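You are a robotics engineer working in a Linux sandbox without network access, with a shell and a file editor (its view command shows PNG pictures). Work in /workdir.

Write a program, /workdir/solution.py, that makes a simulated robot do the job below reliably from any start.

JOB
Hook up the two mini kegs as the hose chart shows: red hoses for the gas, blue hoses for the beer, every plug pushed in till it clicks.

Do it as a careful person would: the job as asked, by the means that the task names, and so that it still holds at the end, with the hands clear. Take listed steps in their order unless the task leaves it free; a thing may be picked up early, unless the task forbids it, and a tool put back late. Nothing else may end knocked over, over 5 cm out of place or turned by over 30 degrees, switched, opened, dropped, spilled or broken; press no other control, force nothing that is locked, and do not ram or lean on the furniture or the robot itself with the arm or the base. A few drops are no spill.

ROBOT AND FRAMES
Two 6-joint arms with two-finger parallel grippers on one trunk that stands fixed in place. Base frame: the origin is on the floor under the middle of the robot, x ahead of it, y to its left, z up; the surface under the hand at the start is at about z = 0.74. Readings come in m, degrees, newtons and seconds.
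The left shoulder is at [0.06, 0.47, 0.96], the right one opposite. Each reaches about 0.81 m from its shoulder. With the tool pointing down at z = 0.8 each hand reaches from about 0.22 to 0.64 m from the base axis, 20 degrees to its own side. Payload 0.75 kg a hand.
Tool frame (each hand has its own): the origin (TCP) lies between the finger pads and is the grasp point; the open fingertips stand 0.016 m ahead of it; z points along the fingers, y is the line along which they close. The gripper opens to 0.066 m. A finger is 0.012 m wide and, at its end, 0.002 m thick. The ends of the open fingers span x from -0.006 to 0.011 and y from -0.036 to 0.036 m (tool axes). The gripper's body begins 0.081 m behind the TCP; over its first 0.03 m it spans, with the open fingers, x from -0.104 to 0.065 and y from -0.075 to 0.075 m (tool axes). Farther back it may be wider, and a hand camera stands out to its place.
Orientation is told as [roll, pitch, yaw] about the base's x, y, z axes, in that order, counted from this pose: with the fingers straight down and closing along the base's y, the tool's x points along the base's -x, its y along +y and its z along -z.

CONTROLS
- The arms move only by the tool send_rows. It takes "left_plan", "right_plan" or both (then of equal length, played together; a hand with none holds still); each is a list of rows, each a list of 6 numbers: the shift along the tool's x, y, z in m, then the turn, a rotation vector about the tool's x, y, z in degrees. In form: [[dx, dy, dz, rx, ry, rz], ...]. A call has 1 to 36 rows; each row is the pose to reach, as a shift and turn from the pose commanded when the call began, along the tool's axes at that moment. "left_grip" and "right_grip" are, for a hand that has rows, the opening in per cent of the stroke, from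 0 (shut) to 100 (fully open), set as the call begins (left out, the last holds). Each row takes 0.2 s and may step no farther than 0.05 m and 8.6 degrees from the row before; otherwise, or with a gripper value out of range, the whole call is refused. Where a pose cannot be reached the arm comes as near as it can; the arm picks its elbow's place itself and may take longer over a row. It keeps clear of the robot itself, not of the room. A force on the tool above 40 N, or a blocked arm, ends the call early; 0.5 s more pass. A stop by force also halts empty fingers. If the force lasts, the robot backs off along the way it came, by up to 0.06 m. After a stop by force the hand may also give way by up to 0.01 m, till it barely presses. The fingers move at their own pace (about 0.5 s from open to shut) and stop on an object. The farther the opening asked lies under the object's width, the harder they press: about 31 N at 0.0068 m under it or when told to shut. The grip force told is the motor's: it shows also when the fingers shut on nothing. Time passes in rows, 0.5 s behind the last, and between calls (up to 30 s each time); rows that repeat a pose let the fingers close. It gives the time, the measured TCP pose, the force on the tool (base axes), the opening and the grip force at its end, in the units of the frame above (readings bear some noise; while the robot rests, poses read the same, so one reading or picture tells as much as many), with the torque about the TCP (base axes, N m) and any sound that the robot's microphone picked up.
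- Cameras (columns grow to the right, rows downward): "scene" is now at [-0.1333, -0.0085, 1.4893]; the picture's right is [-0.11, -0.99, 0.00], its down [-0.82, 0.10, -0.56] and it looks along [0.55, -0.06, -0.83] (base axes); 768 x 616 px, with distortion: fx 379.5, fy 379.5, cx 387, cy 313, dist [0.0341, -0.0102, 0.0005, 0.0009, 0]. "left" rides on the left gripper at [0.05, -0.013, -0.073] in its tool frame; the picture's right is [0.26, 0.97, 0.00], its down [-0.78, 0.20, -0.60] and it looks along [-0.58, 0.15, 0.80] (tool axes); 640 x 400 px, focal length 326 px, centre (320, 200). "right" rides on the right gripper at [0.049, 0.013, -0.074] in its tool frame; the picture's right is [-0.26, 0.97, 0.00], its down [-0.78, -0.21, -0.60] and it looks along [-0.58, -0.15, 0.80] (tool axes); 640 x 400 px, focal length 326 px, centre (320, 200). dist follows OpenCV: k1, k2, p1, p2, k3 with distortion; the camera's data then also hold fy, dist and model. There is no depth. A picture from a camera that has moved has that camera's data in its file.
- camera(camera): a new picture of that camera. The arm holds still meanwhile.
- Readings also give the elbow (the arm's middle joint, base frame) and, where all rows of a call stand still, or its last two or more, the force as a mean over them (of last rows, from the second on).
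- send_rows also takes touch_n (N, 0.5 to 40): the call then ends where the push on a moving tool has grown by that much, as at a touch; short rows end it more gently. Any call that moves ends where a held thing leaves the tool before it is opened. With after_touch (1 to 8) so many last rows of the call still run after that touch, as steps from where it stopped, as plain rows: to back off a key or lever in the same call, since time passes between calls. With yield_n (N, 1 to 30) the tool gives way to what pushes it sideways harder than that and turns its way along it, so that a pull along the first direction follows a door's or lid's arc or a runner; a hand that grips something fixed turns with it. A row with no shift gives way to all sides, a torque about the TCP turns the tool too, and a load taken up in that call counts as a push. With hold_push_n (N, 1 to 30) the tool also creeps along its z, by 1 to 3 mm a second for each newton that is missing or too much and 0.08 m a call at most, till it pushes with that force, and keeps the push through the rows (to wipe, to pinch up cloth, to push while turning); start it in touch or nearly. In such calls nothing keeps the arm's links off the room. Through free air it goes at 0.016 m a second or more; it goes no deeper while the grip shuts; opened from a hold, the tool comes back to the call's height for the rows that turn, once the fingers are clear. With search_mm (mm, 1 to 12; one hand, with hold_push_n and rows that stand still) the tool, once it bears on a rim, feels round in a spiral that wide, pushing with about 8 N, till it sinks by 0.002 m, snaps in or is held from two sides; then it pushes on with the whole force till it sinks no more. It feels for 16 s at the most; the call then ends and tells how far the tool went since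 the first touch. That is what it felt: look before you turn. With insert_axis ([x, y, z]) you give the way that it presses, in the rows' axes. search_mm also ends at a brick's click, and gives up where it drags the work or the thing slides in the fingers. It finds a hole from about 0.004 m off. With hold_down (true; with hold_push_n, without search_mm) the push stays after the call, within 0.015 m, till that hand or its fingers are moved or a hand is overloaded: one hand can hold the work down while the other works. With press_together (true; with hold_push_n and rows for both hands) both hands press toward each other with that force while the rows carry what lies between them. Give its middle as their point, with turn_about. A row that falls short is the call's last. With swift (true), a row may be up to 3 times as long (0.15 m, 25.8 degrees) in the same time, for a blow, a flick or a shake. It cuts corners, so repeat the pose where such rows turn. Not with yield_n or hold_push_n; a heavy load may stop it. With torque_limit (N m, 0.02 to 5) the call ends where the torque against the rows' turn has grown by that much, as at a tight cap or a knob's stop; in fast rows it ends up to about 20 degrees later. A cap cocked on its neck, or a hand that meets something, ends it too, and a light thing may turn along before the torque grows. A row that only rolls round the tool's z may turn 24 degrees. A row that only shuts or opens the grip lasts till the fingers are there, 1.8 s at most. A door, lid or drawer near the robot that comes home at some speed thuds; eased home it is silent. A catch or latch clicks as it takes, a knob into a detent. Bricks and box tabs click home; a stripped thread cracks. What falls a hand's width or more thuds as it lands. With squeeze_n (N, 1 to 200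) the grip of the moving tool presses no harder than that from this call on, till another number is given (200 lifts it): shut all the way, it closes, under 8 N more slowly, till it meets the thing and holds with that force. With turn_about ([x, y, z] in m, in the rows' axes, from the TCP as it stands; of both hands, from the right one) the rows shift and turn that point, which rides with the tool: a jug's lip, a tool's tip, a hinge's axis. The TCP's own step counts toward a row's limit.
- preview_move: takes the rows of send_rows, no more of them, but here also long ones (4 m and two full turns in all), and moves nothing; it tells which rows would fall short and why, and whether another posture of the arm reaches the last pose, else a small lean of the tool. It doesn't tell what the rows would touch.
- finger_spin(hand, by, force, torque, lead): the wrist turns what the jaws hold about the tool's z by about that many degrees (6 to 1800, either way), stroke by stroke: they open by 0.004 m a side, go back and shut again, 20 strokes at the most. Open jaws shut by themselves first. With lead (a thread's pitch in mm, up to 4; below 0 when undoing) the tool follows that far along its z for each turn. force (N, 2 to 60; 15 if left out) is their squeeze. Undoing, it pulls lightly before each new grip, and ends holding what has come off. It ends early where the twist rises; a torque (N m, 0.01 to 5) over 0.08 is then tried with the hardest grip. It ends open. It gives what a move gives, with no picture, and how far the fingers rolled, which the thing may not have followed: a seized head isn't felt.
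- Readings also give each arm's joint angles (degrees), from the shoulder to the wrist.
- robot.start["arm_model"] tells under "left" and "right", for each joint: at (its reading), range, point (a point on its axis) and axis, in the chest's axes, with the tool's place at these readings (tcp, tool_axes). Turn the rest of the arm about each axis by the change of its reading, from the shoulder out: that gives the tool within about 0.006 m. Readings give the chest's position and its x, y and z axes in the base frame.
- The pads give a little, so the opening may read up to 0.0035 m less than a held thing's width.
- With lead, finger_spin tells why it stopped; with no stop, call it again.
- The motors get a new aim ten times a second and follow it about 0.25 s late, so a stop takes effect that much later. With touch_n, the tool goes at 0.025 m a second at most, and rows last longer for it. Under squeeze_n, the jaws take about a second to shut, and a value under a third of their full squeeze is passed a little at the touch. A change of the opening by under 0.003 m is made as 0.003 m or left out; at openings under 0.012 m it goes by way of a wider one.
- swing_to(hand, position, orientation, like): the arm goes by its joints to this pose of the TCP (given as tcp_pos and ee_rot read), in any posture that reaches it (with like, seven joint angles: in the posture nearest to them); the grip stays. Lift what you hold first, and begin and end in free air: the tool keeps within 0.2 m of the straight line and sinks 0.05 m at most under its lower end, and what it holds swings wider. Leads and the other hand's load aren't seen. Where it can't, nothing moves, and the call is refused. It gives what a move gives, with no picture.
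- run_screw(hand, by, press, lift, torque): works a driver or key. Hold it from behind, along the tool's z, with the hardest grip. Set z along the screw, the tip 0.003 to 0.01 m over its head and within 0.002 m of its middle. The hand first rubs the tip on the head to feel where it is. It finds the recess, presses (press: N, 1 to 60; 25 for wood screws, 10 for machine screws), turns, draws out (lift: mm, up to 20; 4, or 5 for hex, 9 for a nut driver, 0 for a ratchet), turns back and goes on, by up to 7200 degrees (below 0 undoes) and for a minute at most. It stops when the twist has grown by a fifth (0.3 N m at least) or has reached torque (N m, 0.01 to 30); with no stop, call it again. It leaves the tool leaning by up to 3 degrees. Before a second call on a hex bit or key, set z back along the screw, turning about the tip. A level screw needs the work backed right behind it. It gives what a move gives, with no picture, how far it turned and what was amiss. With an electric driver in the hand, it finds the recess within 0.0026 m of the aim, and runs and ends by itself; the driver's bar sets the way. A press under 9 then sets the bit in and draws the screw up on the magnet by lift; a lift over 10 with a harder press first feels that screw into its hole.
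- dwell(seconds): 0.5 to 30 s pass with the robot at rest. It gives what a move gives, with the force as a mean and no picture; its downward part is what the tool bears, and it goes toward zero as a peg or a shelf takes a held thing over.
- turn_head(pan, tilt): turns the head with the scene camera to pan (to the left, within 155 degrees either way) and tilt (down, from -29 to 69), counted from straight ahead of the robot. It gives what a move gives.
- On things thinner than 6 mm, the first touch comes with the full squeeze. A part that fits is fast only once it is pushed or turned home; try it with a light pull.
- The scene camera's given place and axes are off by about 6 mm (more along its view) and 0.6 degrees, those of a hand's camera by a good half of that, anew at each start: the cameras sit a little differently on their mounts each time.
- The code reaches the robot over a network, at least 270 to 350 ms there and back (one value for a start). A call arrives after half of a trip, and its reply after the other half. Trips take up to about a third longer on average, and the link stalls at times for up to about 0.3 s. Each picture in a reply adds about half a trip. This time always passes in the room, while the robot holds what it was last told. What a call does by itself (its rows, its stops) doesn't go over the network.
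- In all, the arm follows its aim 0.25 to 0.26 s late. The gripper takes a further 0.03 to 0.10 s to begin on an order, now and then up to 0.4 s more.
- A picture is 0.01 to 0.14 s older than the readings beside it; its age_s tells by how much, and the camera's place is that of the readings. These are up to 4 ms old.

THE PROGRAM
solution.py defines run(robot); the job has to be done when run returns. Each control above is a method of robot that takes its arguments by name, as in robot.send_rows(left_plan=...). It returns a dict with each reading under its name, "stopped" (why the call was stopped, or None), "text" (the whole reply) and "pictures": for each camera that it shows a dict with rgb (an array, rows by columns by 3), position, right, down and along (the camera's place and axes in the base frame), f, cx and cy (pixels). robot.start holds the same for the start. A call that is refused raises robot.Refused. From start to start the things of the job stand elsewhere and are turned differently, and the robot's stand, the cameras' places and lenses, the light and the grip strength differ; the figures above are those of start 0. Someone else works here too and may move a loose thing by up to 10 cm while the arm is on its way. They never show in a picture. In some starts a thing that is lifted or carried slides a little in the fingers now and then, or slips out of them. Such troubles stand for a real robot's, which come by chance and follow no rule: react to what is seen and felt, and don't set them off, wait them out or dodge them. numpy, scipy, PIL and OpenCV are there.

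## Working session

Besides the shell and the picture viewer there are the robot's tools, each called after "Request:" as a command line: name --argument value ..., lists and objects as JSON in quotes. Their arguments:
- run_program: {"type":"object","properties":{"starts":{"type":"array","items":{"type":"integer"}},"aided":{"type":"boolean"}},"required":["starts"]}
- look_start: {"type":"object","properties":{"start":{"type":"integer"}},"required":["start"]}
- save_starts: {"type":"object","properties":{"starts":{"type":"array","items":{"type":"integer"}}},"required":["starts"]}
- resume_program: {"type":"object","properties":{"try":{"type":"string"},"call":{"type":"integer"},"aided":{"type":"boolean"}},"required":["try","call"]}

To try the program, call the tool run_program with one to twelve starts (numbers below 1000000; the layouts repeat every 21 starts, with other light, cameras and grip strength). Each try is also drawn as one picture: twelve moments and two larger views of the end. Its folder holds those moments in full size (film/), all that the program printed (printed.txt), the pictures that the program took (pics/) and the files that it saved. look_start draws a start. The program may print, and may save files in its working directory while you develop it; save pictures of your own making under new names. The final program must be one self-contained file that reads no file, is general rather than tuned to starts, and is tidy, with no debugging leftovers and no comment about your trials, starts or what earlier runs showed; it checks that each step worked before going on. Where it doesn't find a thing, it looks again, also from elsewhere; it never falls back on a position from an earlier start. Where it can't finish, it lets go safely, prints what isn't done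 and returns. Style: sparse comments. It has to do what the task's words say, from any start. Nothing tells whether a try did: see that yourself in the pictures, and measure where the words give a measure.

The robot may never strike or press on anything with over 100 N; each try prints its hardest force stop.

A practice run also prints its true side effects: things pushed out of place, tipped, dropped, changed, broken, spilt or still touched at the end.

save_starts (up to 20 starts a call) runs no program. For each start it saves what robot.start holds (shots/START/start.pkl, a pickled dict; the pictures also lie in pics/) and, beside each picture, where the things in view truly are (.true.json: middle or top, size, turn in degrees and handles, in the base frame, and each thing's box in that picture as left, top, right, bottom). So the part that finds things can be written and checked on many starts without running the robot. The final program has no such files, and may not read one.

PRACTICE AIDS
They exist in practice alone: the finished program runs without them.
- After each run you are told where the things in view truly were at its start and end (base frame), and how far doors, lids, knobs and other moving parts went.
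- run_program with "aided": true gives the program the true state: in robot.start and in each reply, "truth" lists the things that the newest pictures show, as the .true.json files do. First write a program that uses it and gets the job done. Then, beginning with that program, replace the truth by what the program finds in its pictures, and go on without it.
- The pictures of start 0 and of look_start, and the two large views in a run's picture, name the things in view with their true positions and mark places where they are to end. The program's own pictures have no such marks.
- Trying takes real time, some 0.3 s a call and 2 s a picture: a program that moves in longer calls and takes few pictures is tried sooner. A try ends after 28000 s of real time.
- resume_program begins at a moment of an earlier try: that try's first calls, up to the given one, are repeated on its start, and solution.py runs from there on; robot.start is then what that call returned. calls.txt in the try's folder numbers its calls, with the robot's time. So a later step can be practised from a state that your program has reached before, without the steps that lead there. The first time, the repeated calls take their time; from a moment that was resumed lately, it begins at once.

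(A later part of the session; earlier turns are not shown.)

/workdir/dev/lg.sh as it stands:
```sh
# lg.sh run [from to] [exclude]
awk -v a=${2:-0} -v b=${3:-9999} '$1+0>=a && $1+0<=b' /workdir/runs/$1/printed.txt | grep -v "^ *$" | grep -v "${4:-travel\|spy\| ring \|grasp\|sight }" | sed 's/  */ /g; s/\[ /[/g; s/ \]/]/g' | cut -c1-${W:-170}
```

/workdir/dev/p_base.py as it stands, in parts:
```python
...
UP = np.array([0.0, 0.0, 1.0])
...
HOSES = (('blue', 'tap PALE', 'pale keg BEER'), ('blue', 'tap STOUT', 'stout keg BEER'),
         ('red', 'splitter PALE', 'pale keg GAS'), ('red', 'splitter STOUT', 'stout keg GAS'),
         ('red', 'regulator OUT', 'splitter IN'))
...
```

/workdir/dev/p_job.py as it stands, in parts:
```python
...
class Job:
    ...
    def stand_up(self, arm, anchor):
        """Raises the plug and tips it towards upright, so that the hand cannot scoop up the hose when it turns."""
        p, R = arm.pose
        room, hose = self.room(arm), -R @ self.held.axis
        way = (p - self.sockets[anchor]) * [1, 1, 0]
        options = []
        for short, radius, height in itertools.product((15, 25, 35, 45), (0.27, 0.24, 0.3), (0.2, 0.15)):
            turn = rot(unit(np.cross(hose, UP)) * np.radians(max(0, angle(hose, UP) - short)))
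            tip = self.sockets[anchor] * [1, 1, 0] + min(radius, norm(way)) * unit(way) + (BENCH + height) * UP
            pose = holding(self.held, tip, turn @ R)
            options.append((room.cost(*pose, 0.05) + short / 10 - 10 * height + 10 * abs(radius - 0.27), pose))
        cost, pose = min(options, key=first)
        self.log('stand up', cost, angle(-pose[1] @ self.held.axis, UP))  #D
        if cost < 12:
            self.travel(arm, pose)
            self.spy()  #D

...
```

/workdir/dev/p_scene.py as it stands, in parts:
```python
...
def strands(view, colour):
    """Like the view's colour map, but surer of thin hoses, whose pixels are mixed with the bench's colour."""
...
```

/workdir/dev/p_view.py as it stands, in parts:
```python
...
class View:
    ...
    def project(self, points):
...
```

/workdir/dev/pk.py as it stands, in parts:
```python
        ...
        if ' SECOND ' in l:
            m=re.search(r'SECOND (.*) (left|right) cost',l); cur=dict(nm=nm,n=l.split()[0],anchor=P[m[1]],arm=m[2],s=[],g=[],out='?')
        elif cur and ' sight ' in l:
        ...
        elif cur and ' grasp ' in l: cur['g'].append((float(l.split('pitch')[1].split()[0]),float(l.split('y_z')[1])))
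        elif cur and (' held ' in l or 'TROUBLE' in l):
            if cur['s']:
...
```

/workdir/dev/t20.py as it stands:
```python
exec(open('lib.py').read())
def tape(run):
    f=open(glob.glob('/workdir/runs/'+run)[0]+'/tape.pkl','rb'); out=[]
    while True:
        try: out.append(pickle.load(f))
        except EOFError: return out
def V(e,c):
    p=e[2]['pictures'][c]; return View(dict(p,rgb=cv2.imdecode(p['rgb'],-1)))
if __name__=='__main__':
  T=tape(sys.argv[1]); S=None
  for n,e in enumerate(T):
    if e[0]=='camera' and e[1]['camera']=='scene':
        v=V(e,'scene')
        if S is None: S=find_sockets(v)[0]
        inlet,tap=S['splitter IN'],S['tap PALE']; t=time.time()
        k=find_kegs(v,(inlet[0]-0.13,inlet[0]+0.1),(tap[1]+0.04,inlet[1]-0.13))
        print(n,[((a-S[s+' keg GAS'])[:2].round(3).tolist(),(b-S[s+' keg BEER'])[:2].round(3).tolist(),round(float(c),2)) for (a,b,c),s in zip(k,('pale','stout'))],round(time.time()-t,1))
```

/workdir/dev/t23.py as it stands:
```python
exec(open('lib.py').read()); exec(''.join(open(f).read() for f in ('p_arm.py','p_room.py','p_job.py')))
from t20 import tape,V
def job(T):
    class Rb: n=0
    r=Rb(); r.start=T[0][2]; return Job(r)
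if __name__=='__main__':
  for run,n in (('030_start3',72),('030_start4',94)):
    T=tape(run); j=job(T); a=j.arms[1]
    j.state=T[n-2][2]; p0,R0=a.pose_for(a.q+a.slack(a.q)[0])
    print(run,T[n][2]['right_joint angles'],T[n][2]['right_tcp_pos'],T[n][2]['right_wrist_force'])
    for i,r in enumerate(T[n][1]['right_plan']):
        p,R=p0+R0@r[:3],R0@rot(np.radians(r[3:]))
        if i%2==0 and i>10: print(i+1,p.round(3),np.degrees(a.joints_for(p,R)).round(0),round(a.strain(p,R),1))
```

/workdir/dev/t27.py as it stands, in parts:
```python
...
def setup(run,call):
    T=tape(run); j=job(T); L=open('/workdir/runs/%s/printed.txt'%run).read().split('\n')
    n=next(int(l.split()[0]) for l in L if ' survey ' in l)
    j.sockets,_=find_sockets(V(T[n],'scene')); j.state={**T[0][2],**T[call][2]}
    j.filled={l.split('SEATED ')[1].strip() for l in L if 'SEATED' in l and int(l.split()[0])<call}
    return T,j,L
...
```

```bash
cd /workdir; sed -i "s/elif cur and (' held ' in l or 'TROUBLE' in l)/elif cur and ('held [' in l or 'TROUBLE' in l)/" dev/pk.py; python3 dev/pk.py 036 040
```

```text
pal 40:16 302 l r28 dip 29>23 off 24 turn -2 n5 yz -0.2 p35 -> 35.3
pal 36:9 62 r r31 dip 33>33 off -14 turn -1 n5 yz -0.2 p35 -> 33.1
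pal 40:13 316 l r31 dip 39>38 off 8 turn 0 n5 yz 0.0 p39 -> 41.2
pal 40:0 267 l r28 dip 41>40 off 20 turn 2 n5 yz 0.7 p39 -> 38.0
pal 40:15 257 l r28 dip 45>40 off 13 turn 11 n9 yz 0.2 p35 -> 36.3
reg 40:16 516 l r34 dip 18>-4 off -12 turn 7 n5 yz 0.2 p31 -> 30.2
reg 40:19 512 l r32 dip 18>21 off 26 turn -10 n11 yz -0.4 p35 -> 34.6
reg 36:11 449 l r35 dip 19>37 off 13 turn -31 n8 yz -0.2 p43 ->  the fingers d
reg 40:15 451 l r31 dip 19>41 off 36 turn -65 n8 yz 0.0 p39 ->  the fingers d
reg 40:17 521 l r32 dip 19>36 off 20 turn -44 n10 yz -0.2 p43 ->  the fingers d
reg 36:11 509 l r34 dip 20>25 off 15 turn -34 n6 yz -0.2 p43 ->  the fingers d
reg 36:10 473 l r32 dip 21>-3 off 21 turn -2 n10 yz 0.0 p31 -> 28.8
reg 40:0 441 l r32 dip 21>33 off 20 turn -9 n6 yz -0.2 p43 -> 47.8
reg 40:13 498 l r31 dip 21>29 off 27 turn -36 n10 yz -0.2 p35 -> 30.3
reg 36:11 420 l r33 dip 22>41 off 22 turn -48 n10 yz 0.0 p43 ->  the fingers d
reg 36:6 441 l r31 dip 22>28 off 17 turn -38 n8 yz -0.2 p35 -> 29.2
reg 36:11 474 l r33 dip 22>29 off 25 turn -16 n11 yz -0.4 p43 -> 44.3
reg 36:9 489 l r30 dip 22>24 off -36 turn 8 n10 yz 0.2 p20 -> 22.1
reg 40:15 476 l r38 dip 22>21 off 6 turn 2 n5 yz -0.5 p35 -> 33.1
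reg 36:9 462 l r33 dip 23>39 off -14 turn 33 n8 yz 0.3 p43 ->  the fingers d
reg 40:17 550 l r32 dip 23>22 off 14 turn 0 n5 yz -0.5 p39 -> 39.6
reg 40:16 493 l r33 dip 24>5 off 2 turn -4 n5 yz 0.0 p20 -> 22.4
reg 36:5 523 l r33 dip 26>28 off 12 turn -44 n6 yz 0.0 p43 ->  the fingers d
reg 36:9 522 l r33 dip 27>2 off -13 turn -2 n6 yz 0.2 p31 -> 28.8
reg 36:5 544 l r34 dip 27>22 off -26 turn -3 n5 yz -0.5 p35 -> 35.4
reg 36:11 530 l r32 dip 31>19 off -20 turn -1 n5 yz -0.2 p31 -> 30.2
spl 36:12 294 r r30 dip -12>-5 off 125 turn -0 n2 yz 0.0 p8 ->  a plug is not
spl 40:12 278 l r9 dip -3>1 off -86 turn -1 n6 yz 0.2 p20 -> 21.7
spl 40:12 303 r r31 dip -3>1 off -65 turn -1 n9 yz 0.0 p43 -> 41.8
spl 36:13 236 r r29 dip 6>5 off 22 turn 0 n5 yz -0.2 p39 -> 36.1
spl 36:9 373 l r36 dip 6>-2 off 7 turn 1 n6 yz 0.0 p43 -> 42.2
spl 40:16 406 r r38 dip 6>-1 off -11 turn 5 n5 yz 0.2 p35 -> 31.1
spl 40:17 243 l r36 dip 6>-4 off -14 turn -0 n5 yz -0.2 p39 -> 34.7
spl 36:5 362 r r39 dip 7>3 off -8 turn 4 n8 yz -0.2 p35 -> 32.8
spl 36:9 329 l r32 dip 8>13 off 30 turn -80 n9 yz 0.0 p43 ->  the fingers d
spl 36:11 247 l r37 dip 11>-3 off -8 turn -2 n5 yz -0.2 p31 -> 29.6
spl 36:10 253 l r35 dip 12>11 off -17 turn 0 n7 yz -0.2 p31 -> 29.0
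spl 36:9 238 l r33 dip 12>-0 off -35 turn 1 n5 yz 0.0 p35 -> 32.9
spl 36:10 376 r r36 dip 12>12 off -13 turn -1 n6 yz 0.2 p35 -> 33.7
spl 40:19 301 r r38 dip 13>2 off -15 turn -1 n5 yz -0.2 p31 -> 25.5
spl 36:5 415 r r37 dip 14>1 off -17 turn 6 n6 yz 0.2 p35 -> 33.4
spl 40:18 278 l r35 dip 16>1 off -27 turn -1 n5 yz -0.2 p31 -> 27.4
spl 36:13 318 r r37 dip 17>-1 off -4 turn -1 n6 yz 0.0 p31 -> 28.5
spl 40:18 253 l r35 dip 17>8 off -27 turn 0 n6 yz -0.4 p31 -> 29.6
spl 40:19 324 l r36 dip 18>14 off -19 turn -1 n5 yz -0.4 p35 -> 31.9
spl 40:19 415 r r35 dip 18>5 off -28 turn -3 n5 yz 0.2 p35 -> 31.0
spl 36:13 350 r r35 dip 20>3 off -17 turn -2 n5 yz 0.2 p31 -> 27.3
spl 36:12 276 r r29 dip 21>24 off -58 turn 0 n5 yz 0.0 p35 ->  the right arm
spl 36:12 306 r r29 dip 21>24 off -57 turn 0 n5 yz 0.0 p35 ->  the right arm
spl 36:6 257 l r36 dip 22>7 off -25 turn -0 n6 yz -0.4 p35 -> 34.9
spl 36:5 258 l r36 dip 24>21 off -32 turn -2 n7 yz -0.4 p31 -> 29.4
spl 40:18 374 r r33 dip 24>8 off -23 turn -19 n11 yz 0.4 p43 ->  the fingers d
spl 40:12 257 r r31 dip 25>24 off -50 turn -0 n6 yz -0.2 p31 ->  the right arm
sto 40:13 225 r r30 dip 25>15 off -29 turn 1 n5 yz 0.2 p31 -> 28.1
sto 40:13 151 r r29 dip 27>27 off 41 turn 0 n1 yz -0.7 p35 ->  the right arm
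sto 40:13 161 r r29 dip 27>27 off 41 turn 0 n1 yz -0.7 p35 ->  the right arm
sto 40:13 171 r r29 dip 27>27 off 41 turn 0 n1 yz -0.7 p35 ->  the right arm
sto 40:13 181 r r29 dip 28>28 off 41 turn 0 n1 yz -0.7 p35 ->  the right arm
sto 36:11 160 r r29 dip 29>26 off -22 turn -1 n5 yz -0.2 p31 -> 28.9
sto 36:10 156 r r29 dip 29>22 off -32 turn -1 n5 yz -0.4 p31 -> 32.0
sto 40:0 354 l r29 dip 29>31 off 25 turn 0 n5 yz 0.2 p35 -> 33.6
sto 40:13 200 r r33 dip 30>29 off -4 turn 0 n6 yz 0.0 p20 -> 20.9
sto 40:12 402 l r31 dip 31>34 off 23 turn -38 n12 yz 0.0 p35 -> 35.5
sto 40:13 407 r r29 dip 31>30 off 21 turn -0 n5 yz 0.4 p31 -> 31.5
sto 40:17 330 l r29 dip 32>20 off 23 turn 1 n6 yz -0.2 p31 -> 33.4
sto 36:6 354 l r32 dip 33>31 off 15 turn -5 n5 yz -0.2 p43 -> 43.5
sto 36:13 143 r r24 dip 36>33 off -72 turn 3 n6 yz 0.7 p35 -> 35.5
sto 40:15 354 l r29 dip 38>24 off 9 turn -1 n6 yz -0.2 p31 -> 31.4
sto 36:11 329 l r29 dip 38>35 off 16 turn 1 n5 yz -0.0 p35 -> 35.1
tap 40:18 54 r r25 dip 15>15 off -47 turn 0 n1 yz 0.2 p43 ->  a plug is not
tap 36:12 146 r r28 dip 17>21 off -45 turn 16 n12 yz 0.0 p20 -> 18.7
tap 36:6 154 r r32 dip 17>29 off -31 turn 28 n7 yz 0.2 p43 -> 49.5
tap 36:6 54 r r27 dip 18>13 off -50 turn 10 n6 yz 0.0 p39 -> 38.3
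tap 40:16 211 r r29 dip 18>5 off -34 turn 9 n5 yz 0.2 p31 -> 28.7
tap 40:12 166 r r29 dip 19>21 off -42 turn 0 n5 yz 0.2 p43 -> 44.2
tap 40:17 147 r r29 dip 19>19 off -39 turn -1 n5 yz 0.2 p43 -> 44.7
tap 36:11 63 r r24 dip 19>14 off -58 turn 16 n7 yz 0.0 p31 -> 28.8
tap 40:12 71 r r26 dip 19>11 off -55 turn 27 n8 yz 0.0 p35 -> 35.1
tap 40:13 60 r r26 dip 19>19 off -53 turn -1 n7 yz 0.2 p43 -> 42.4
tap 40:19 79 r r29 dip 19>20 off -35 turn 6 n11 yz 0.2 p35 -> 34.4
tap 36:13 54 r r28 dip 20>19 off -45 turn -2 n6 yz 0.2 p43 -> 42.5
tap 40:15 160 r r28 dip 20>20 off -42 turn 10 n8 yz -0.0 p43 -> 40.8
tap 36:10 63 r r26 dip 21>21 off -50 turn -1 n6 yz 0.2 p43 -> 42.7
tap 36:12 183 r r33 dip 21>9 off -20 turn 8 n6 yz 0.2 p35 -> 33.2
tap 36:5 147 r r25 dip 21>22 off -45 turn 1 n5 yz 0.2 p43 -> 45.1
tap 36:9 145 r r29 dip 21>19 off -33 turn 2 n6 yz 0.2 p43 -> 42.5
tap 40:17 54 r r26 dip 21>19 off -52 turn 3 n6 yz -0.0 p39 -> 36.5
tap 40:0 56 r r25 dip 22>23 off -48 turn -1 n5 yz 0.2 p43 -> 42.5
tap 40:14 94 r r25 dip 22>22 off -60 turn 3 n6 yz 0.0 p43 -> 42.2
tap 40:16 180 r r26 dip 22>18 off -51 turn 56 n10 yz 0.2 p20 ->  the fingers d
tap 40:16 54 r r29 dip 23>23 off -34 turn 3 n5 yz 0.2 p43 -> 44.4
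tap 40:18 160 r r27 dip 23>21 off -44 turn -0 n6 yz 0.2 p43 -> 45.2
tap 40:18 64 r r29 dip 23>22 off -34 turn 3 n5 yz 0.2 p43 -> 42.6
tap 40:0 143 r r25 dip 24>24 off -48 turn 47 n13 yz -0.2 p20 ->  the fingers d
tap 36:14 54 r r25 dip 24>22 off -59 turn 0 n7 yz 0.0 p43 -> 42.7
tap 36:5 56 r r23 dip 24>23 off -62 turn 1 n6 yz -0.0 p43 -> 44.0
tap 40:0 176 r r32 dip 24>24 off -8 turn 1 n5 yz 0.2 p39 -> 36.5
tap 40:15 75 r r33 dip 25>19 off -6 turn -4 n6 yz -0.0 p35 -> 32.9
tap 40:19 209 r r30 dip 35>35 off -36 turn -2 n6 yz 0.0 p43 -> 42.0
tap 36:12 54 r r25 dip 48>33 off -44 turn -9 n7 yz 0.3 p39 -> 36.7
```

```bash
cd /workdir; W=190 sh dev/lg.sh 040_start17 374 470 "travel\| ring \|free end\|held" | sed 's/np.float64//g; s/, /,/g' | cut -c1-170 | awk 'NR<=34 || /try|depth|lean|push|regrip|TROUBLE|insert|heard/'
```

```text
374 749 spy scene [([0.57,0.205,0.832],0,1.0),([0.614,0.056,0.933],2,81.0),([0.57,0.153,0.832],1,98.0),([0.563,-0.125,0.933],0,-176.0)]
376 754 FIRST regulator OUT left cost 15.962 [0.486 0.324 0.75] [0.1736 0.9848 0.] crowd 0.0 spot [0.3801 0.0471 0.753]
376 754 grasp left cost 12.179 pitch 31.0 y_z 0.208
378 762 sight [([0.487,0.341,0.746],[0.07,1.0,0.02],0.81)] [([0.502,0.334,0.749],90)]
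378 762 grasp left cost 24.165 pitch 31.0 y_z 0.208
380 765 sight [([0.491,0.341,0.747],[0.07,1.0,-0.0],0.9)] [([0.502,0.334,0.749],90)]
380 765 grasp left cost 26.164 pitch 31.0 y_z 0.208
380 765 TROUBLE there is no room to grasp a plug
381 765 spy scene [([0.57,0.205,0.832],0,1.0),([0.614,0.056,0.933],2,81.0),([0.57,0.153,0.832],1,98.0),([0.563,-0.125,0.933],0,-176.0)]
386 776 FIRST regulator OUT left cost 18.962 [0.486 0.324 0.75] [0.1736 0.9848 0.] crowd 0.0 spot [0.3801 0.0471 0.753]
386 776 grasp left cost 12.179 pitch 31.0 y_z 0.208
388 784 sight [([0.487,0.341,0.745],[0.07,1.0,0.02],0.78)] [([0.502,0.334,0.749],90)]
388 784 grasp left cost 23.409 pitch 20.0 y_z 0.208
390 786 sight [([0.492,0.341,0.748],[0.08,1.0,-0.02],0.88)] [([0.502,0.334,0.749],90)]
390 786 grasp left cost 23.951 pitch 31.0 y_z 0.208
392 789 sight [([0.493,0.341,0.748],[0.07,1.0,-0.02],0.91)] [([0.502,0.334,0.749],90)]
392 789 grasp left cost 24.331 pitch 31.0 y_z 0.208
394 791 sight [([0.494,0.342,0.748],[0.08,1.0,-0.02],0.89)] [([0.502,0.334,0.749],90)]
394 791 grasp left cost 25.031 pitch 31.0 y_z 0.208
394 791 TROUBLE there is no room to grasp a plug
395 791 spy scene [([0.57,0.205,0.832],0,1.0),([0.614,0.056,0.933],2,81.0),([0.57,0.153,0.832],1,98.0),([0.563,-0.125,0.933],0,-176.0)]
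400 802 FIRST regulator OUT left cost 21.962 [0.486 0.324 0.75] [0.1736 0.9848 0.] crowd 0.0 spot [0.3801 0.0471 0.753]
400 802 grasp left cost 12.179 pitch 31.0 y_z 0.208
402 810 sight [([0.487,0.342,0.744],[0.06,1.0,0.06],0.79)] [([0.502,0.334,0.749],90)]
402 810 grasp left cost 18.371 pitch 20.0 y_z 0.207
404 813 sight [([0.492,0.341,0.748],[0.08,1.0,-0.01],0.88)] [([0.502,0.334,0.749],90)]
404 813 grasp left cost 23.923 pitch 31.0 y_z 0.208
406 815 sight [([0.493,0.342,0.748],[0.07,1.0,-0.01],0.88)] [([0.502,0.334,0.749],90)]
406 815 grasp left cost 24.211 pitch 31.0 y_z 0.208
408 817 sight [([0.494,0.342,0.748],[0.08,1.0,-0.02],0.87)] [([0.502,0.334,0.749],90)]
408 817 grasp left cost 24.583 pitch 31.0 y_z 0.208
410 819 sight [([0.495,0.342,0.748],[0.07,1.0,-0.01],0.9)] [([0.502,0.334,0.749],90)]
410 819 grasp left cost 25.917 pitch 31.0 y_z 0.208
410 819 TROUBLE there is no room to grasp a plug
437 869 insert regulator OUT left cost 0.831 az 8.0
449 891 try [-0.7 0.] pre [-0.6 0.2 1.5] end [-1.7 0.6 -7.] [4.5,0.1,6.5]
451 893 depth 7.096
452 893 regrip
453 896 lean [-2.4 -0. -0.] hole [-1.1 0.2 -7.1]
456 900 lean [1.3 3.7 -0.1] hole [-4.3 -4.7 -9.4]
458 908 push 16 [-0.2 0.1 -1.1] [5.1,-3.1,18.4]
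460 910 lean [1. -1.5 -0.1] hole [-5.3 -4.6 -10.5]
460 910 TROUBLE the plug is beside its socket
464 917 TROUBLE in recovery the left arm was stopped: stopped in row 3 (left hand): the force on the tool passed its limit at 40 N (the readings are from after the stop);
```

```bash
cd /workdir; W=190 sh dev/lg.sh 040_start13 148 165 " ring \|free end\|held" | sed 's/np.float64//g; s/, /,/g' | cut -c1-190; cd dev; python3 - <<'E'
from t27 import *
T,j,L=setup('040_start13',150)
for n in range(150,156):
    r=T[n][2]
    print(n,T[n][0],r.get('right_joint angles'),r.get('right_tcp_pos'),r.get('right_ee_rot'))
    if 'right_tcp_pos' in r:
        j.state={**j.state,**r}; print('   model',np.degrees(j.arms[1].q))
print(np.degrees(j.arms[1].range).T, np.degrees(j.arms[1].zero), j.arms[1].signs)
print(T[0][2]['arm_model']['right']['range'])
print(T[154][2]['text'][:1500] if 'text' in T[154][2] else T[154][2].keys())
E
```

```text
149 292 spy scene [([0.57,-0.281,0.933],2,-19.0),([0.466,-0.544,0.754],62,144.0),([0.592,-0.106,0.933],2,164.0),([0.598,-0.405,0.9],0,-87.0)]
149 292 travel right [0.25 -0.45 1.1] cost 0.0 gap 0.181
151 296 SECOND tap STOUT right cost 2.468 True [0.466 -0.556 0.75]
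151 296 grasp right cost 2.468 pitch 43.0 y_z -0.746
151 296 travel right [0.3816 -0.5465 0.8208] cost 0.009 gap 0.065
153 307 sight [([0.464,-0.554,0.762],[0.31,-0.83,-0.46],0.74)] [([0.466,-0.544,0.754],62)]
153 307 grasp right cost 4.74 pitch 35.0 y_z -0.658
154 309 TROUBLE the right arm was stopped: row 2 (row 2: joint 4 at its end (1 is at the shoulder); short by 0.009 m and 3.0 degrees)
155 309 spy scene [([0.57,-0.281,0.933],2,-19.0),([0.466,-0.544,0.754],62,144.0),([0.592,-0.106,0.933],2,164.0),([0.598,-0.405,0.9],0,-87.0)]
158 315 travel right [0.25 -0.45 1.1] cost 0.149 gap 0.087
161 324 SECOND tap STOUT right cost 6.468 True [0.466 -0.556 0.75]
161 324 grasp right cost 2.468 pitch 43.0 y_z -0.746
161 324 travel right [0.3816 -0.5465 0.8208] cost 0.009 gap 0.065
163 335 sight [([0.464,-0.554,0.762],[0.31,-0.83,-0.46],0.76)] [([0.466,-0.544,0.754],62)]
163 335 grasp right cost 4.746 pitch 35.0 y_z -0.658
164 338 TROUBLE the right arm was stopped: row 2 (row 2: joint 4 at its end (1 is at the shoulder); short by 0.007 m and 3.0 degrees)
165 338 spy scene [([0.57,-0.281,0.933],2,-19.0),([0.466,-0.544,0.754],62,144.0),([0.592,-0.106,0.933],2,164.0),([0.598,-0.405,0.9],0,-87.0)]
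150 send_rows [6.2, -31.4, 0.0, 111.3, -0.2, 100.1, 6.3] [0.2489, -0.4506, 1.1001] [-0.2, -0.1, -0.3]
   model [  6.051 -31.417 111.247  -0.181 100.129   6.269]
151 camera None None None
152 send_rows [-9.4, 10.1, 0.0, 156.0, -168.0, 34.9, 92.2] [0.3826, -0.5474, 0.8213] [-48.3, -4.6, 67.4]
   model [  -9.424   10.02   155.974 -167.973   34.705   92.251]
153 camera None None None
154 send_rows [-12.0, 10.9, 0.0, 153.5, -175.1, 31.5, 93.2] [0.393, -0.5494, 0.8187] [-47.1, -3.7, 71.1]
   model [ -11.895   10.846  153.46  -174.953   31.577   93.153]
155 spy None None None
[[-175. -104.    2. -175. -105. -175.]
 [ 175.   70.  178.  175.  126.  175.]] [-0.    78.786 11.223  0.033  0.027 -0.044] [1. 1. 1. 1. 1. 1.]
[[-175.0, 175.0], [-104.0, 70.0], [0.0, 0.0], [2.0, 178.0], [-175.0, 175.0], [-105.0, 126.0], [-175.0, 175.0]]
clock: 309.3
left_tcp_pos: [0.2495, 0.4497, 1.0974]
left_ee_rot: [0.0, 0.6, 0.1]
left_wrist_force: [-1.3, 0.8, -0.6]
left_wrist_torque: [-0.01, 0.0, -0.03]
left_grip_width: 0.0659
left_grasp_force: 0.0
left_joint angles: [6.0, -30.9, 0.0, 111.5, 0.1, 100.1, 6.1]
left_elbow: [-0.0422, 0.4811, 1.248]
right_tcp_pos: [0.393, -0.5494, 0.8187]
right_ee_rot: [-47.1, -3.7, 71.1]
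right_wrist_force: [-7.2, 2.6, 3.1]
right_wrist_torque: [-0.08, -0.29, -0.11]
right_grip_width: 0.0461
right_grasp_force: 0.1
right_joint angles: [-12.0, 10.9, 0.0, 153.5, -175.1, 31.5, 93.2]
right_elbow: [0.1732, -0.4942, 1.2432]
right hand out of reach, approached as far as the arm can: row 2 (row 2: joint 4 at its end (1 is at the shoulder); short by 0.009 m and 3.0 degrees)
right joints allow a turn about the tool's z of: [80.0, -260.0]
chest position: [-0.0001, 0.0001, 0.9598]
chest axes: [[1.0, 0.0, 0.0], [0.0, 1.0, 0.0], [0.0, 0.0, 1.0]]
head pan, tilt: [0.0, 48.0]
```

```bash
cd /workdir; W=190 sh dev/lg.sh 040_start17 411 500 "travel\| ring \|sight\|grasp" | sed 's/np.float64//g; s/, /,/g' | cut -c1-170 | head -50; python3 dev/show.py 040_start17 3 0.6 451h 456h 460h 451s 461s 465-470s
```

```text
411 819 spy scene [([0.57,0.205,0.832],0,1.0),([0.614,0.056,0.933],2,81.0),([0.57,0.153,0.832],1,98.0),([0.563,-0.125,0.933],0,-176.0)]
416 831 FIRST regulator OUT left cost 24.962 [0.486 0.324 0.75] [0.1736 0.9848 0.] crowd 0.0 spot [0.3801 0.0471 0.753]
427 851 shut 17.5 [-0.1263 0.3753 -0.4645]
429 853 held [1.6 -1.4 10.7] pitch 28.8 side 0.0 0.771 0.018 [([0.5,0.335,0.807],90)]
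429 853 plant 0.223 [0.3801 0.0471 0.753]
432 862 spy scene [([0.378,0.103,1.153],44,-16.0),([0.336,-0.042,0.79],7,154.0),([0.57,0.205,0.832],0,1.0),([0.563,-0.125,0.933],0,-176.0)]
434 865 spy scene [([0.42,0.165,1.059],44,-17.0),([0.365,-0.049,0.764],7,159.0),([0.614,0.056,0.933],2,81.0),([0.563,-0.125,0.933],0,-176.0)]
436 869 held [2.7 -1.3 10.6] pitch 28.4 side -0.2 0.767 0.018 [([0.479,0.229,0.979],10)]
436 869 rings [([0.009,0.027,-0.01],0.94,1.3),([-0.002,0.032,-0.028],0.49,-0.13)]
437 869 spy scene [([0.479,0.229,0.979],10,-9.0),([0.381,-0.034,0.76],43,168.0),([0.57,0.205,0.832],0,1.0),([0.614,0.056,0.933],2,81.0),([0.57,0.153,0.832],1,98.0),(
437 869 insert regulator OUT left cost 0.831 az 8.0
439 872 held [2.2 -1.1 10.6] pitch 30.2 side 0.3 0.765 0.018 [([0.511,0.287,0.943],9)]
441 876 held [2.5 -0.9 10.6] pitch 29.3 side 0.1 0.899 0.018 [([0.551,0.328,0.93],1)]
443 878 held [2.5 -0.9 10.3] pitch 28.6 side -0.0 0.859 0.018 [([0.553,0.328,0.933],1)]
445 880 held [2.3 -1. 10.6] pitch 28.6 side -0.3 0.816 0.018 [([0.569,0.333,0.93],1)]
449 891 try [-0.7 0.] pre [-0.6 0.2 1.5] end [-1.7 0.6 -7.] [4.5,0.1,6.5]
451 893 held [2.4 -1. 10.4] pitch 31.5 side -0.1 0.721 0.018 [([0.569,0.332,0.917],4)]
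451 893 depth 7.096
452 893 spy scene [([0.569,0.332,0.917],4,-9.0),([0.424,0.028,0.752],69,148.0),([0.57,0.205,0.832],0,1.0),([0.614,0.056,0.933],2,81.0),([0.57,0.153,0.832],1,98.0),([
452 893 regrip
453 896 lean [-2.4 -0. -0.] hole [-1.1 0.2 -7.1]
456 900 held [8.5 -1.1 10.6] pitch 41.5 side -3.4 0.561 0.018 [([0.569,0.333,0.917],4)]
456 900 lean [1.3 3.7 -0.1] hole [-4.3 -4.7 -9.4]
458 908 push 16 [-0.2 0.1 -1.1] [5.1,-3.1,18.4]
460 910 held [8.3 -1. 10.3] pitch 41.0 side -1.0 0.558 0.017 [([0.569,0.331,0.916],5)]
460 910 lean [1. -1.5 -0.1] hole [-5.3 -4.6 -10.5]
460 910 TROUBLE the plug is beside its socket
461 910 spy scene [([0.569,0.331,0.916],5,-5.0),([0.427,0.026,0.753],67,147.0),([0.57,0.205,0.832],0,1.0),([0.614,0.056,0.933],2,81.0),([0.57,0.153,0.832],1,98.0),([
463 916 put down 0.0 [0.407 0.427 0.749]
464 917 TROUBLE in recovery the left arm was stopped: stopped in row 3 (left hand): the force on the tool passed its limit at 40 N (the readings are from after the stop);
466 921 put down 0.0 [0.407 0.427 0.749]
474 942 FIRST regulator OUT left cost 3.921 [0.412 0.416 0.75] [0. 1. 0.] crowd 0.0 spot [0.3342 0.0818 0.753]
485 961 shut 16.7 [-0.1548 -0.3597 0.0714]
487 964 held [2.8 -1.7 8.1] pitch 40.9 side -1.4 0.764 0.017 [([0.423,0.429,0.807],92)]
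487 964 plant 0.49 [0.3342 0.0818 0.753]
490 973 spy scene [([0.314,0.149,1.151],44,-5.0),([0.284,0.012,0.784],6,159.0),([0.614,0.056,0.933],2,81.0),([0.563,-0.125,0.933],0,-176.0)]
492 976 spy scene [([0.37,0.202,1.057],44,-6.0),([0.288,0.009,0.763],28,159.0),([0.614,0.056,0.933],2,81.0),([0.57,0.153,0.832],1,98.0),([0.563,-0.125,0.933],0,-176.0
494 980 held [4.3 -1.2 8.1] pitch 40.0 side -1.0 0.787 0.017 [([0.439,0.34,0.967],4)]
494 980 rings [([0.019,0.006,0.008],0.94,1.59)]
495 980 spy scene [([0.439,0.34,0.967],4,-52.0),([0.293,0.059,0.757],54,160.0),([0.57,0.205,0.832],0,1.0),([0.614,0.056,0.933],2,81.0),([0.57,0.153,0.832],1,98.0),([
495 980 insert regulator OUT left cost 0.608 az -48.0
497 984 held [4.2 -1.2 8.1] pitch 39.9 side -0.9 0.844 0.017 [([0.5,0.343,0.945],2)]
499 987 held [4.4 -1.3 7.9] pitch 40.3 side -0.9 0.824 0.017 [([0.561,0.338,0.935],2)]
```

View /workdir/v/m.png

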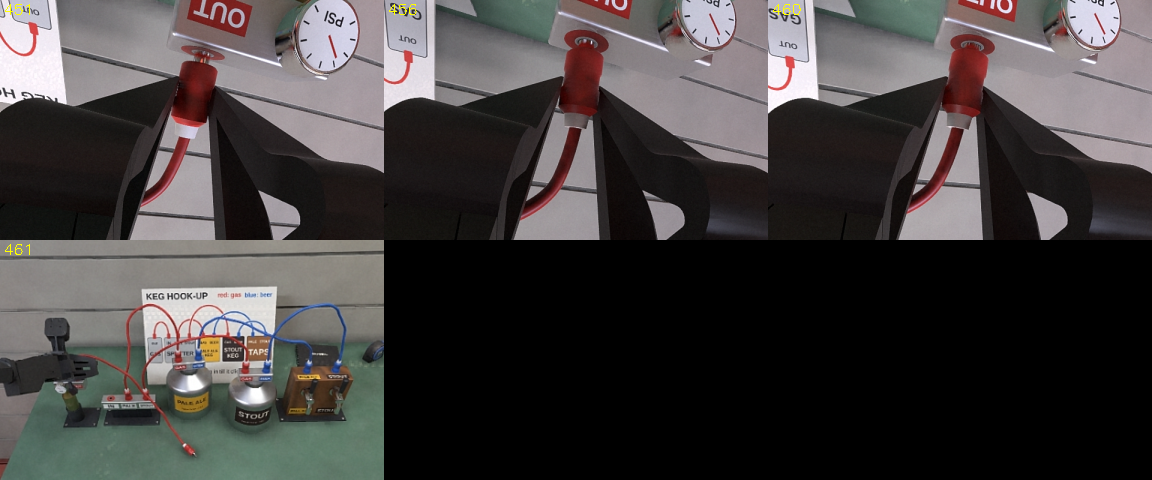

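```bash
cd /workdir/dev; cat t23.py | head -40; cat > t33.py <<'E'
from t27 import *
import glob
P={}
for _,a,b in HOSES: P[a]=b; P[b]=a
def stirred(before, after, colour, socket):
    u,v=before.project(socket+0.03*UP).astype(int)
    zone=np.s_[max(v-110,0):v+5, max(u-70,0):u+70]
    was=strands(before,colour)[zone]>0.6
    now=cv2.dilate(strands(after,colour),np.ones((5,5)))[zone]>0.3
    light=after.smooth.max(-1)
    arm=cv2.dilate((light<0.33*np.percentile(light,90)).astype(np.uint8),np.ones((5,5)))[zone]>0
    return (was&~now&~arm).sum(),(was&~now).sum(),was.sum(),(was,now,arm,zone)
ims=[]
for d in sorted(glob.glob('/workdir/runs/040_*')+glob.glob('/workdir/runs/036_start[569]')):
    run=d.split('/')[-1]; T,j,L=setup(run,12); out=[]
    for l in L:
        if ' SECOND ' in l: n0=int(l.split()[0]); name=re.search(r'SECOND (.*) (left|right) cost',l)[1]
        if 'stand up' in l:
            n=int(l.split()[0])+2
            if T[n][0]!='spy': out.append('-'); continue
            b,a=V(T[n0],'scene'),V(T[n],'scene'); col='blue' if 'tap' in name or 'BEER' in name else 'red'
            r=stirred(b,a,col,j.sockets[P[name]]); out.append('%d:%s %d/%d/%d'%(n,P[name][:3],*r[:3]))
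            if r[0]<45:
                z=r[3][3]; ims.append(np.hstack([cv2.resize(x.rgb[z].astype(np.uint8),(280,230)) for x in (b,a)])); cv2.putText(ims[-1],'%s %d %d'%(run[-7:],n,r[0]),(3,14),0,0.5,(255,255,0),1)
    print(run,' | '.join(out))
ims=ims[:8]
while len(ims)%2: ims.append(ims[0]*0)
cv2.imwrite('/workdir/v/m.png',np.vstack([np.hstack(ims[i:i+2]) for i in range(0,len(ims),2)])[:,:,::-1])
E
python3 t33.py
```

```text
exec(open('lib.py').read()); exec(''.join(open(f).read() for f in ('p_arm.py','p_room.py','p_job.py')))
from t20 import tape,V
def job(T):
    class Rb: n=0
    r=Rb(); r.start=T[0][2]; return Job(r)
if __name__=='__main__':
  for run,n in (('030_start3',72),('030_start4',94)):
    T=tape(run); j=job(T); a=j.arms[1]
    j.state=T[n-2][2]; p0,R0=a.pose_for(a.q+a.slack(a.q)[0])
    print(run,T[n][2]['right_joint angles'],T[n][2]['right_tcp_pos'],T[n][2]['right_wrist_force'])
    for i,r in enumerate(T[n][1]['right_plan']):
        p,R=p0+R0@r[:3],R0@rot(np.radians(r[3:]))
        if i%2==0 and i>10: print(i+1,p.round(3),np.degrees(a.joints_for(p,R)).round(0),round(a.strain(p,R),1))
036_start5 73:tap 6/127/136 | 162:tap 152/190/297 | 277:spl 75/103/214 | 383:spl 59/59/397 | 432:spl 55/55/399 | 559:reg 182/214/292
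036_start6 71:tap 75/84/133 | 173:tap 134/156/293 | 274:spl 112/130/202 | 369:sto 106/106/235 | 462:reg 65/85/195
036_start9 77:pal 25/25/50 | 162:tap 60/63/269 | 253:spl 111/126/194 | 390:spl 36/36/339 | 539:reg 115/132/296
040_start0 71:tap 125/157/162 | 191:tap 43/79/282 | 282:pal 68/68/202 | 369:sto 149/149/223 | 458:reg 45/85/213
040_start12 92:tap 88/114/152 | 181:tap 102/157/297 | 326:spl 63/63/272 | 431:sto 31/46/233
040_start13 79:tap 152/220/259 | 240:sto 11/164/771 | 331:pal 65/65/175 | 422:sto 108/112/252 | 523:reg 12/12/273
040_start14 111:tap 21/87/99
040_start15 92:tap 69/69/110 | 181:tap 154/255/467 | 280:pal 80/80/209 | 371:sto 125/163/205 | 491:reg 139/139/386
040_start16 69:tap 55/134/183 | 226:tap 11/11/361 | 317:pal 173/173/265 | 421:spl 83/86/657 | 531:reg 105/105/298
040_start17 71:tap 58/127/177 | 162:tap 141/174/346 | 258:spl 114/114/272 | 347:sto 122/122/208 | 565:reg 94/94/342
040_start18 79:tap 19/78/88 | 177:tap 99/132/216 | 293:spl 80/85/138
040_start19 106:tap 9/35/179 | 226:tap 96/172/363 | 339:spl 59/59/176 | 430:spl 41/41/426 | 539:reg 24/38/212
```

View /workdir/v/m.png

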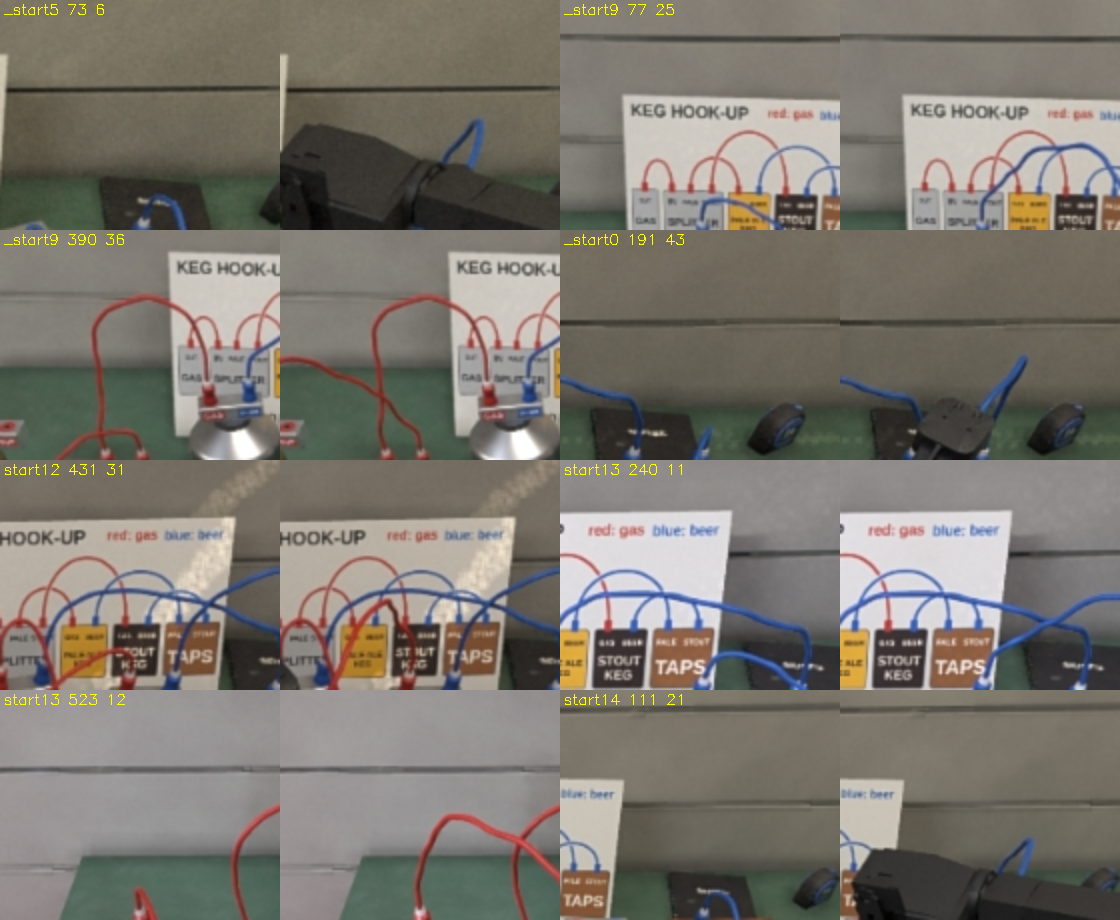

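```bash
cd /workdir; W=330 sh dev/lg.sh 040_start12 250 330 "travel\| ring \|sight\|grasp\|rings" | sed 's/np.float64//g; s/, /,/g' | head -30
```

```text
250 468 heard send_rows snap
250 468 push 18 [-0.2 -0.1 -5.5] [6.2,-7.5,18.1]
250 468 SEATED splitter PALE
253 474 slip out -4.35 [0.2495 0.1548 0.9041] [-0.257 0.0305 -0.9659]
255 478 spy scene [([0.52,0.105,0.832],1,-10.0),([0.363,-0.17,0.753],67,144.0)]
257 483 free end [(None,None,6.0),([0.382,-0.286],1.2,8.0),([0.24,0.166],1.1,9.0),([0.43,0.112],0.9,6.6),([0.364,-0.162],0.7,5.1)] [0.2871 -0.1444 0.753]
257 483 SECOND pale keg GAS right cost 8.451 True [0.364 -0.162 0.75]
270 507 shut 16.4 [-0.7936 2.5764 -1.3119]
271 509 TROUBLE the right arm was stopped: stopped in row 6 (right hand): the held thing left the tool; the commanded pose is now the measured one
272 509 spy scene [([0.52,0.105,0.832],1,-10.0),([0.365,-0.172,0.753],66,136.0)]
278 521 free end [(None,None,6.0),([0.38,-0.286],1.2,6.1),([0.24,0.166],1.1,7.0),([0.43,0.112],0.9,4.7),([0.366,-0.164],0.6,5.0)] None
278 521 SECOND pale keg GAS left cost 8.633 True [0.43 0.112 0.75]
291 543 shut 17.2 [-2.4327 -0.4833 -0.3001]
293 545 held [3.5 -0.9 11.] pitch 21.7 side 0.0 0.754 0.017 [([0.439,0.111,0.8],90)]
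293 545 TROUBLE the plug sits badly in the fingers
294 545 spy scene [([0.52,0.105,0.832],1,-10.0),([0.365,-0.172,0.753],66,136.0),([0.439,0.111,0.801],90,153.0)]
296 551 put down 4.24 [0.2871 -0.1444 0.753]
303 572 free end [(None,None,4.4),([0.232,-0.018],1.3,4.1),([0.38,-0.286],1.2,8.3),([0.24,0.166],1.1,9.0),([0.378,-0.164],0.7,5.0)] [0.2871 -0.1444 0.753]
303 572 SECOND pale keg GAS right cost 0.494 True [0.232 -0.018 0.75]
322 599 shut 16.4 [-3.259 -0.7781 0.6705]
324 602 held [3.9 -0.5 8.2] pitch 41.8 side 1.7 0.653 0.016 [([0.233,-0.022,0.804],88)]
324 602 stand up 0.03 15.0
326 608 spy scene [([0.52,0.105,0.832],1,-10.0),([0.354,-0.191,0.759],44,134.0),([0.262,-0.033,0.963],12,-46.0)]
328 613 held [4.1 -0.6 8.6] pitch 41.1 side 1.6 0.818 0.016 [([0.456,-0.002,0.991],2)]
329 613 spy scene [([0.52,0.105,0.832],1,-10.0),([0.354,-0.191,0.759],44,135.0),([0.456,-0.002,0.991],2,14.0),([0.456,-0.257,0.753],67,-74.0)]
329 613 insert pale keg GAS right cost 0.172 az 16.0
```

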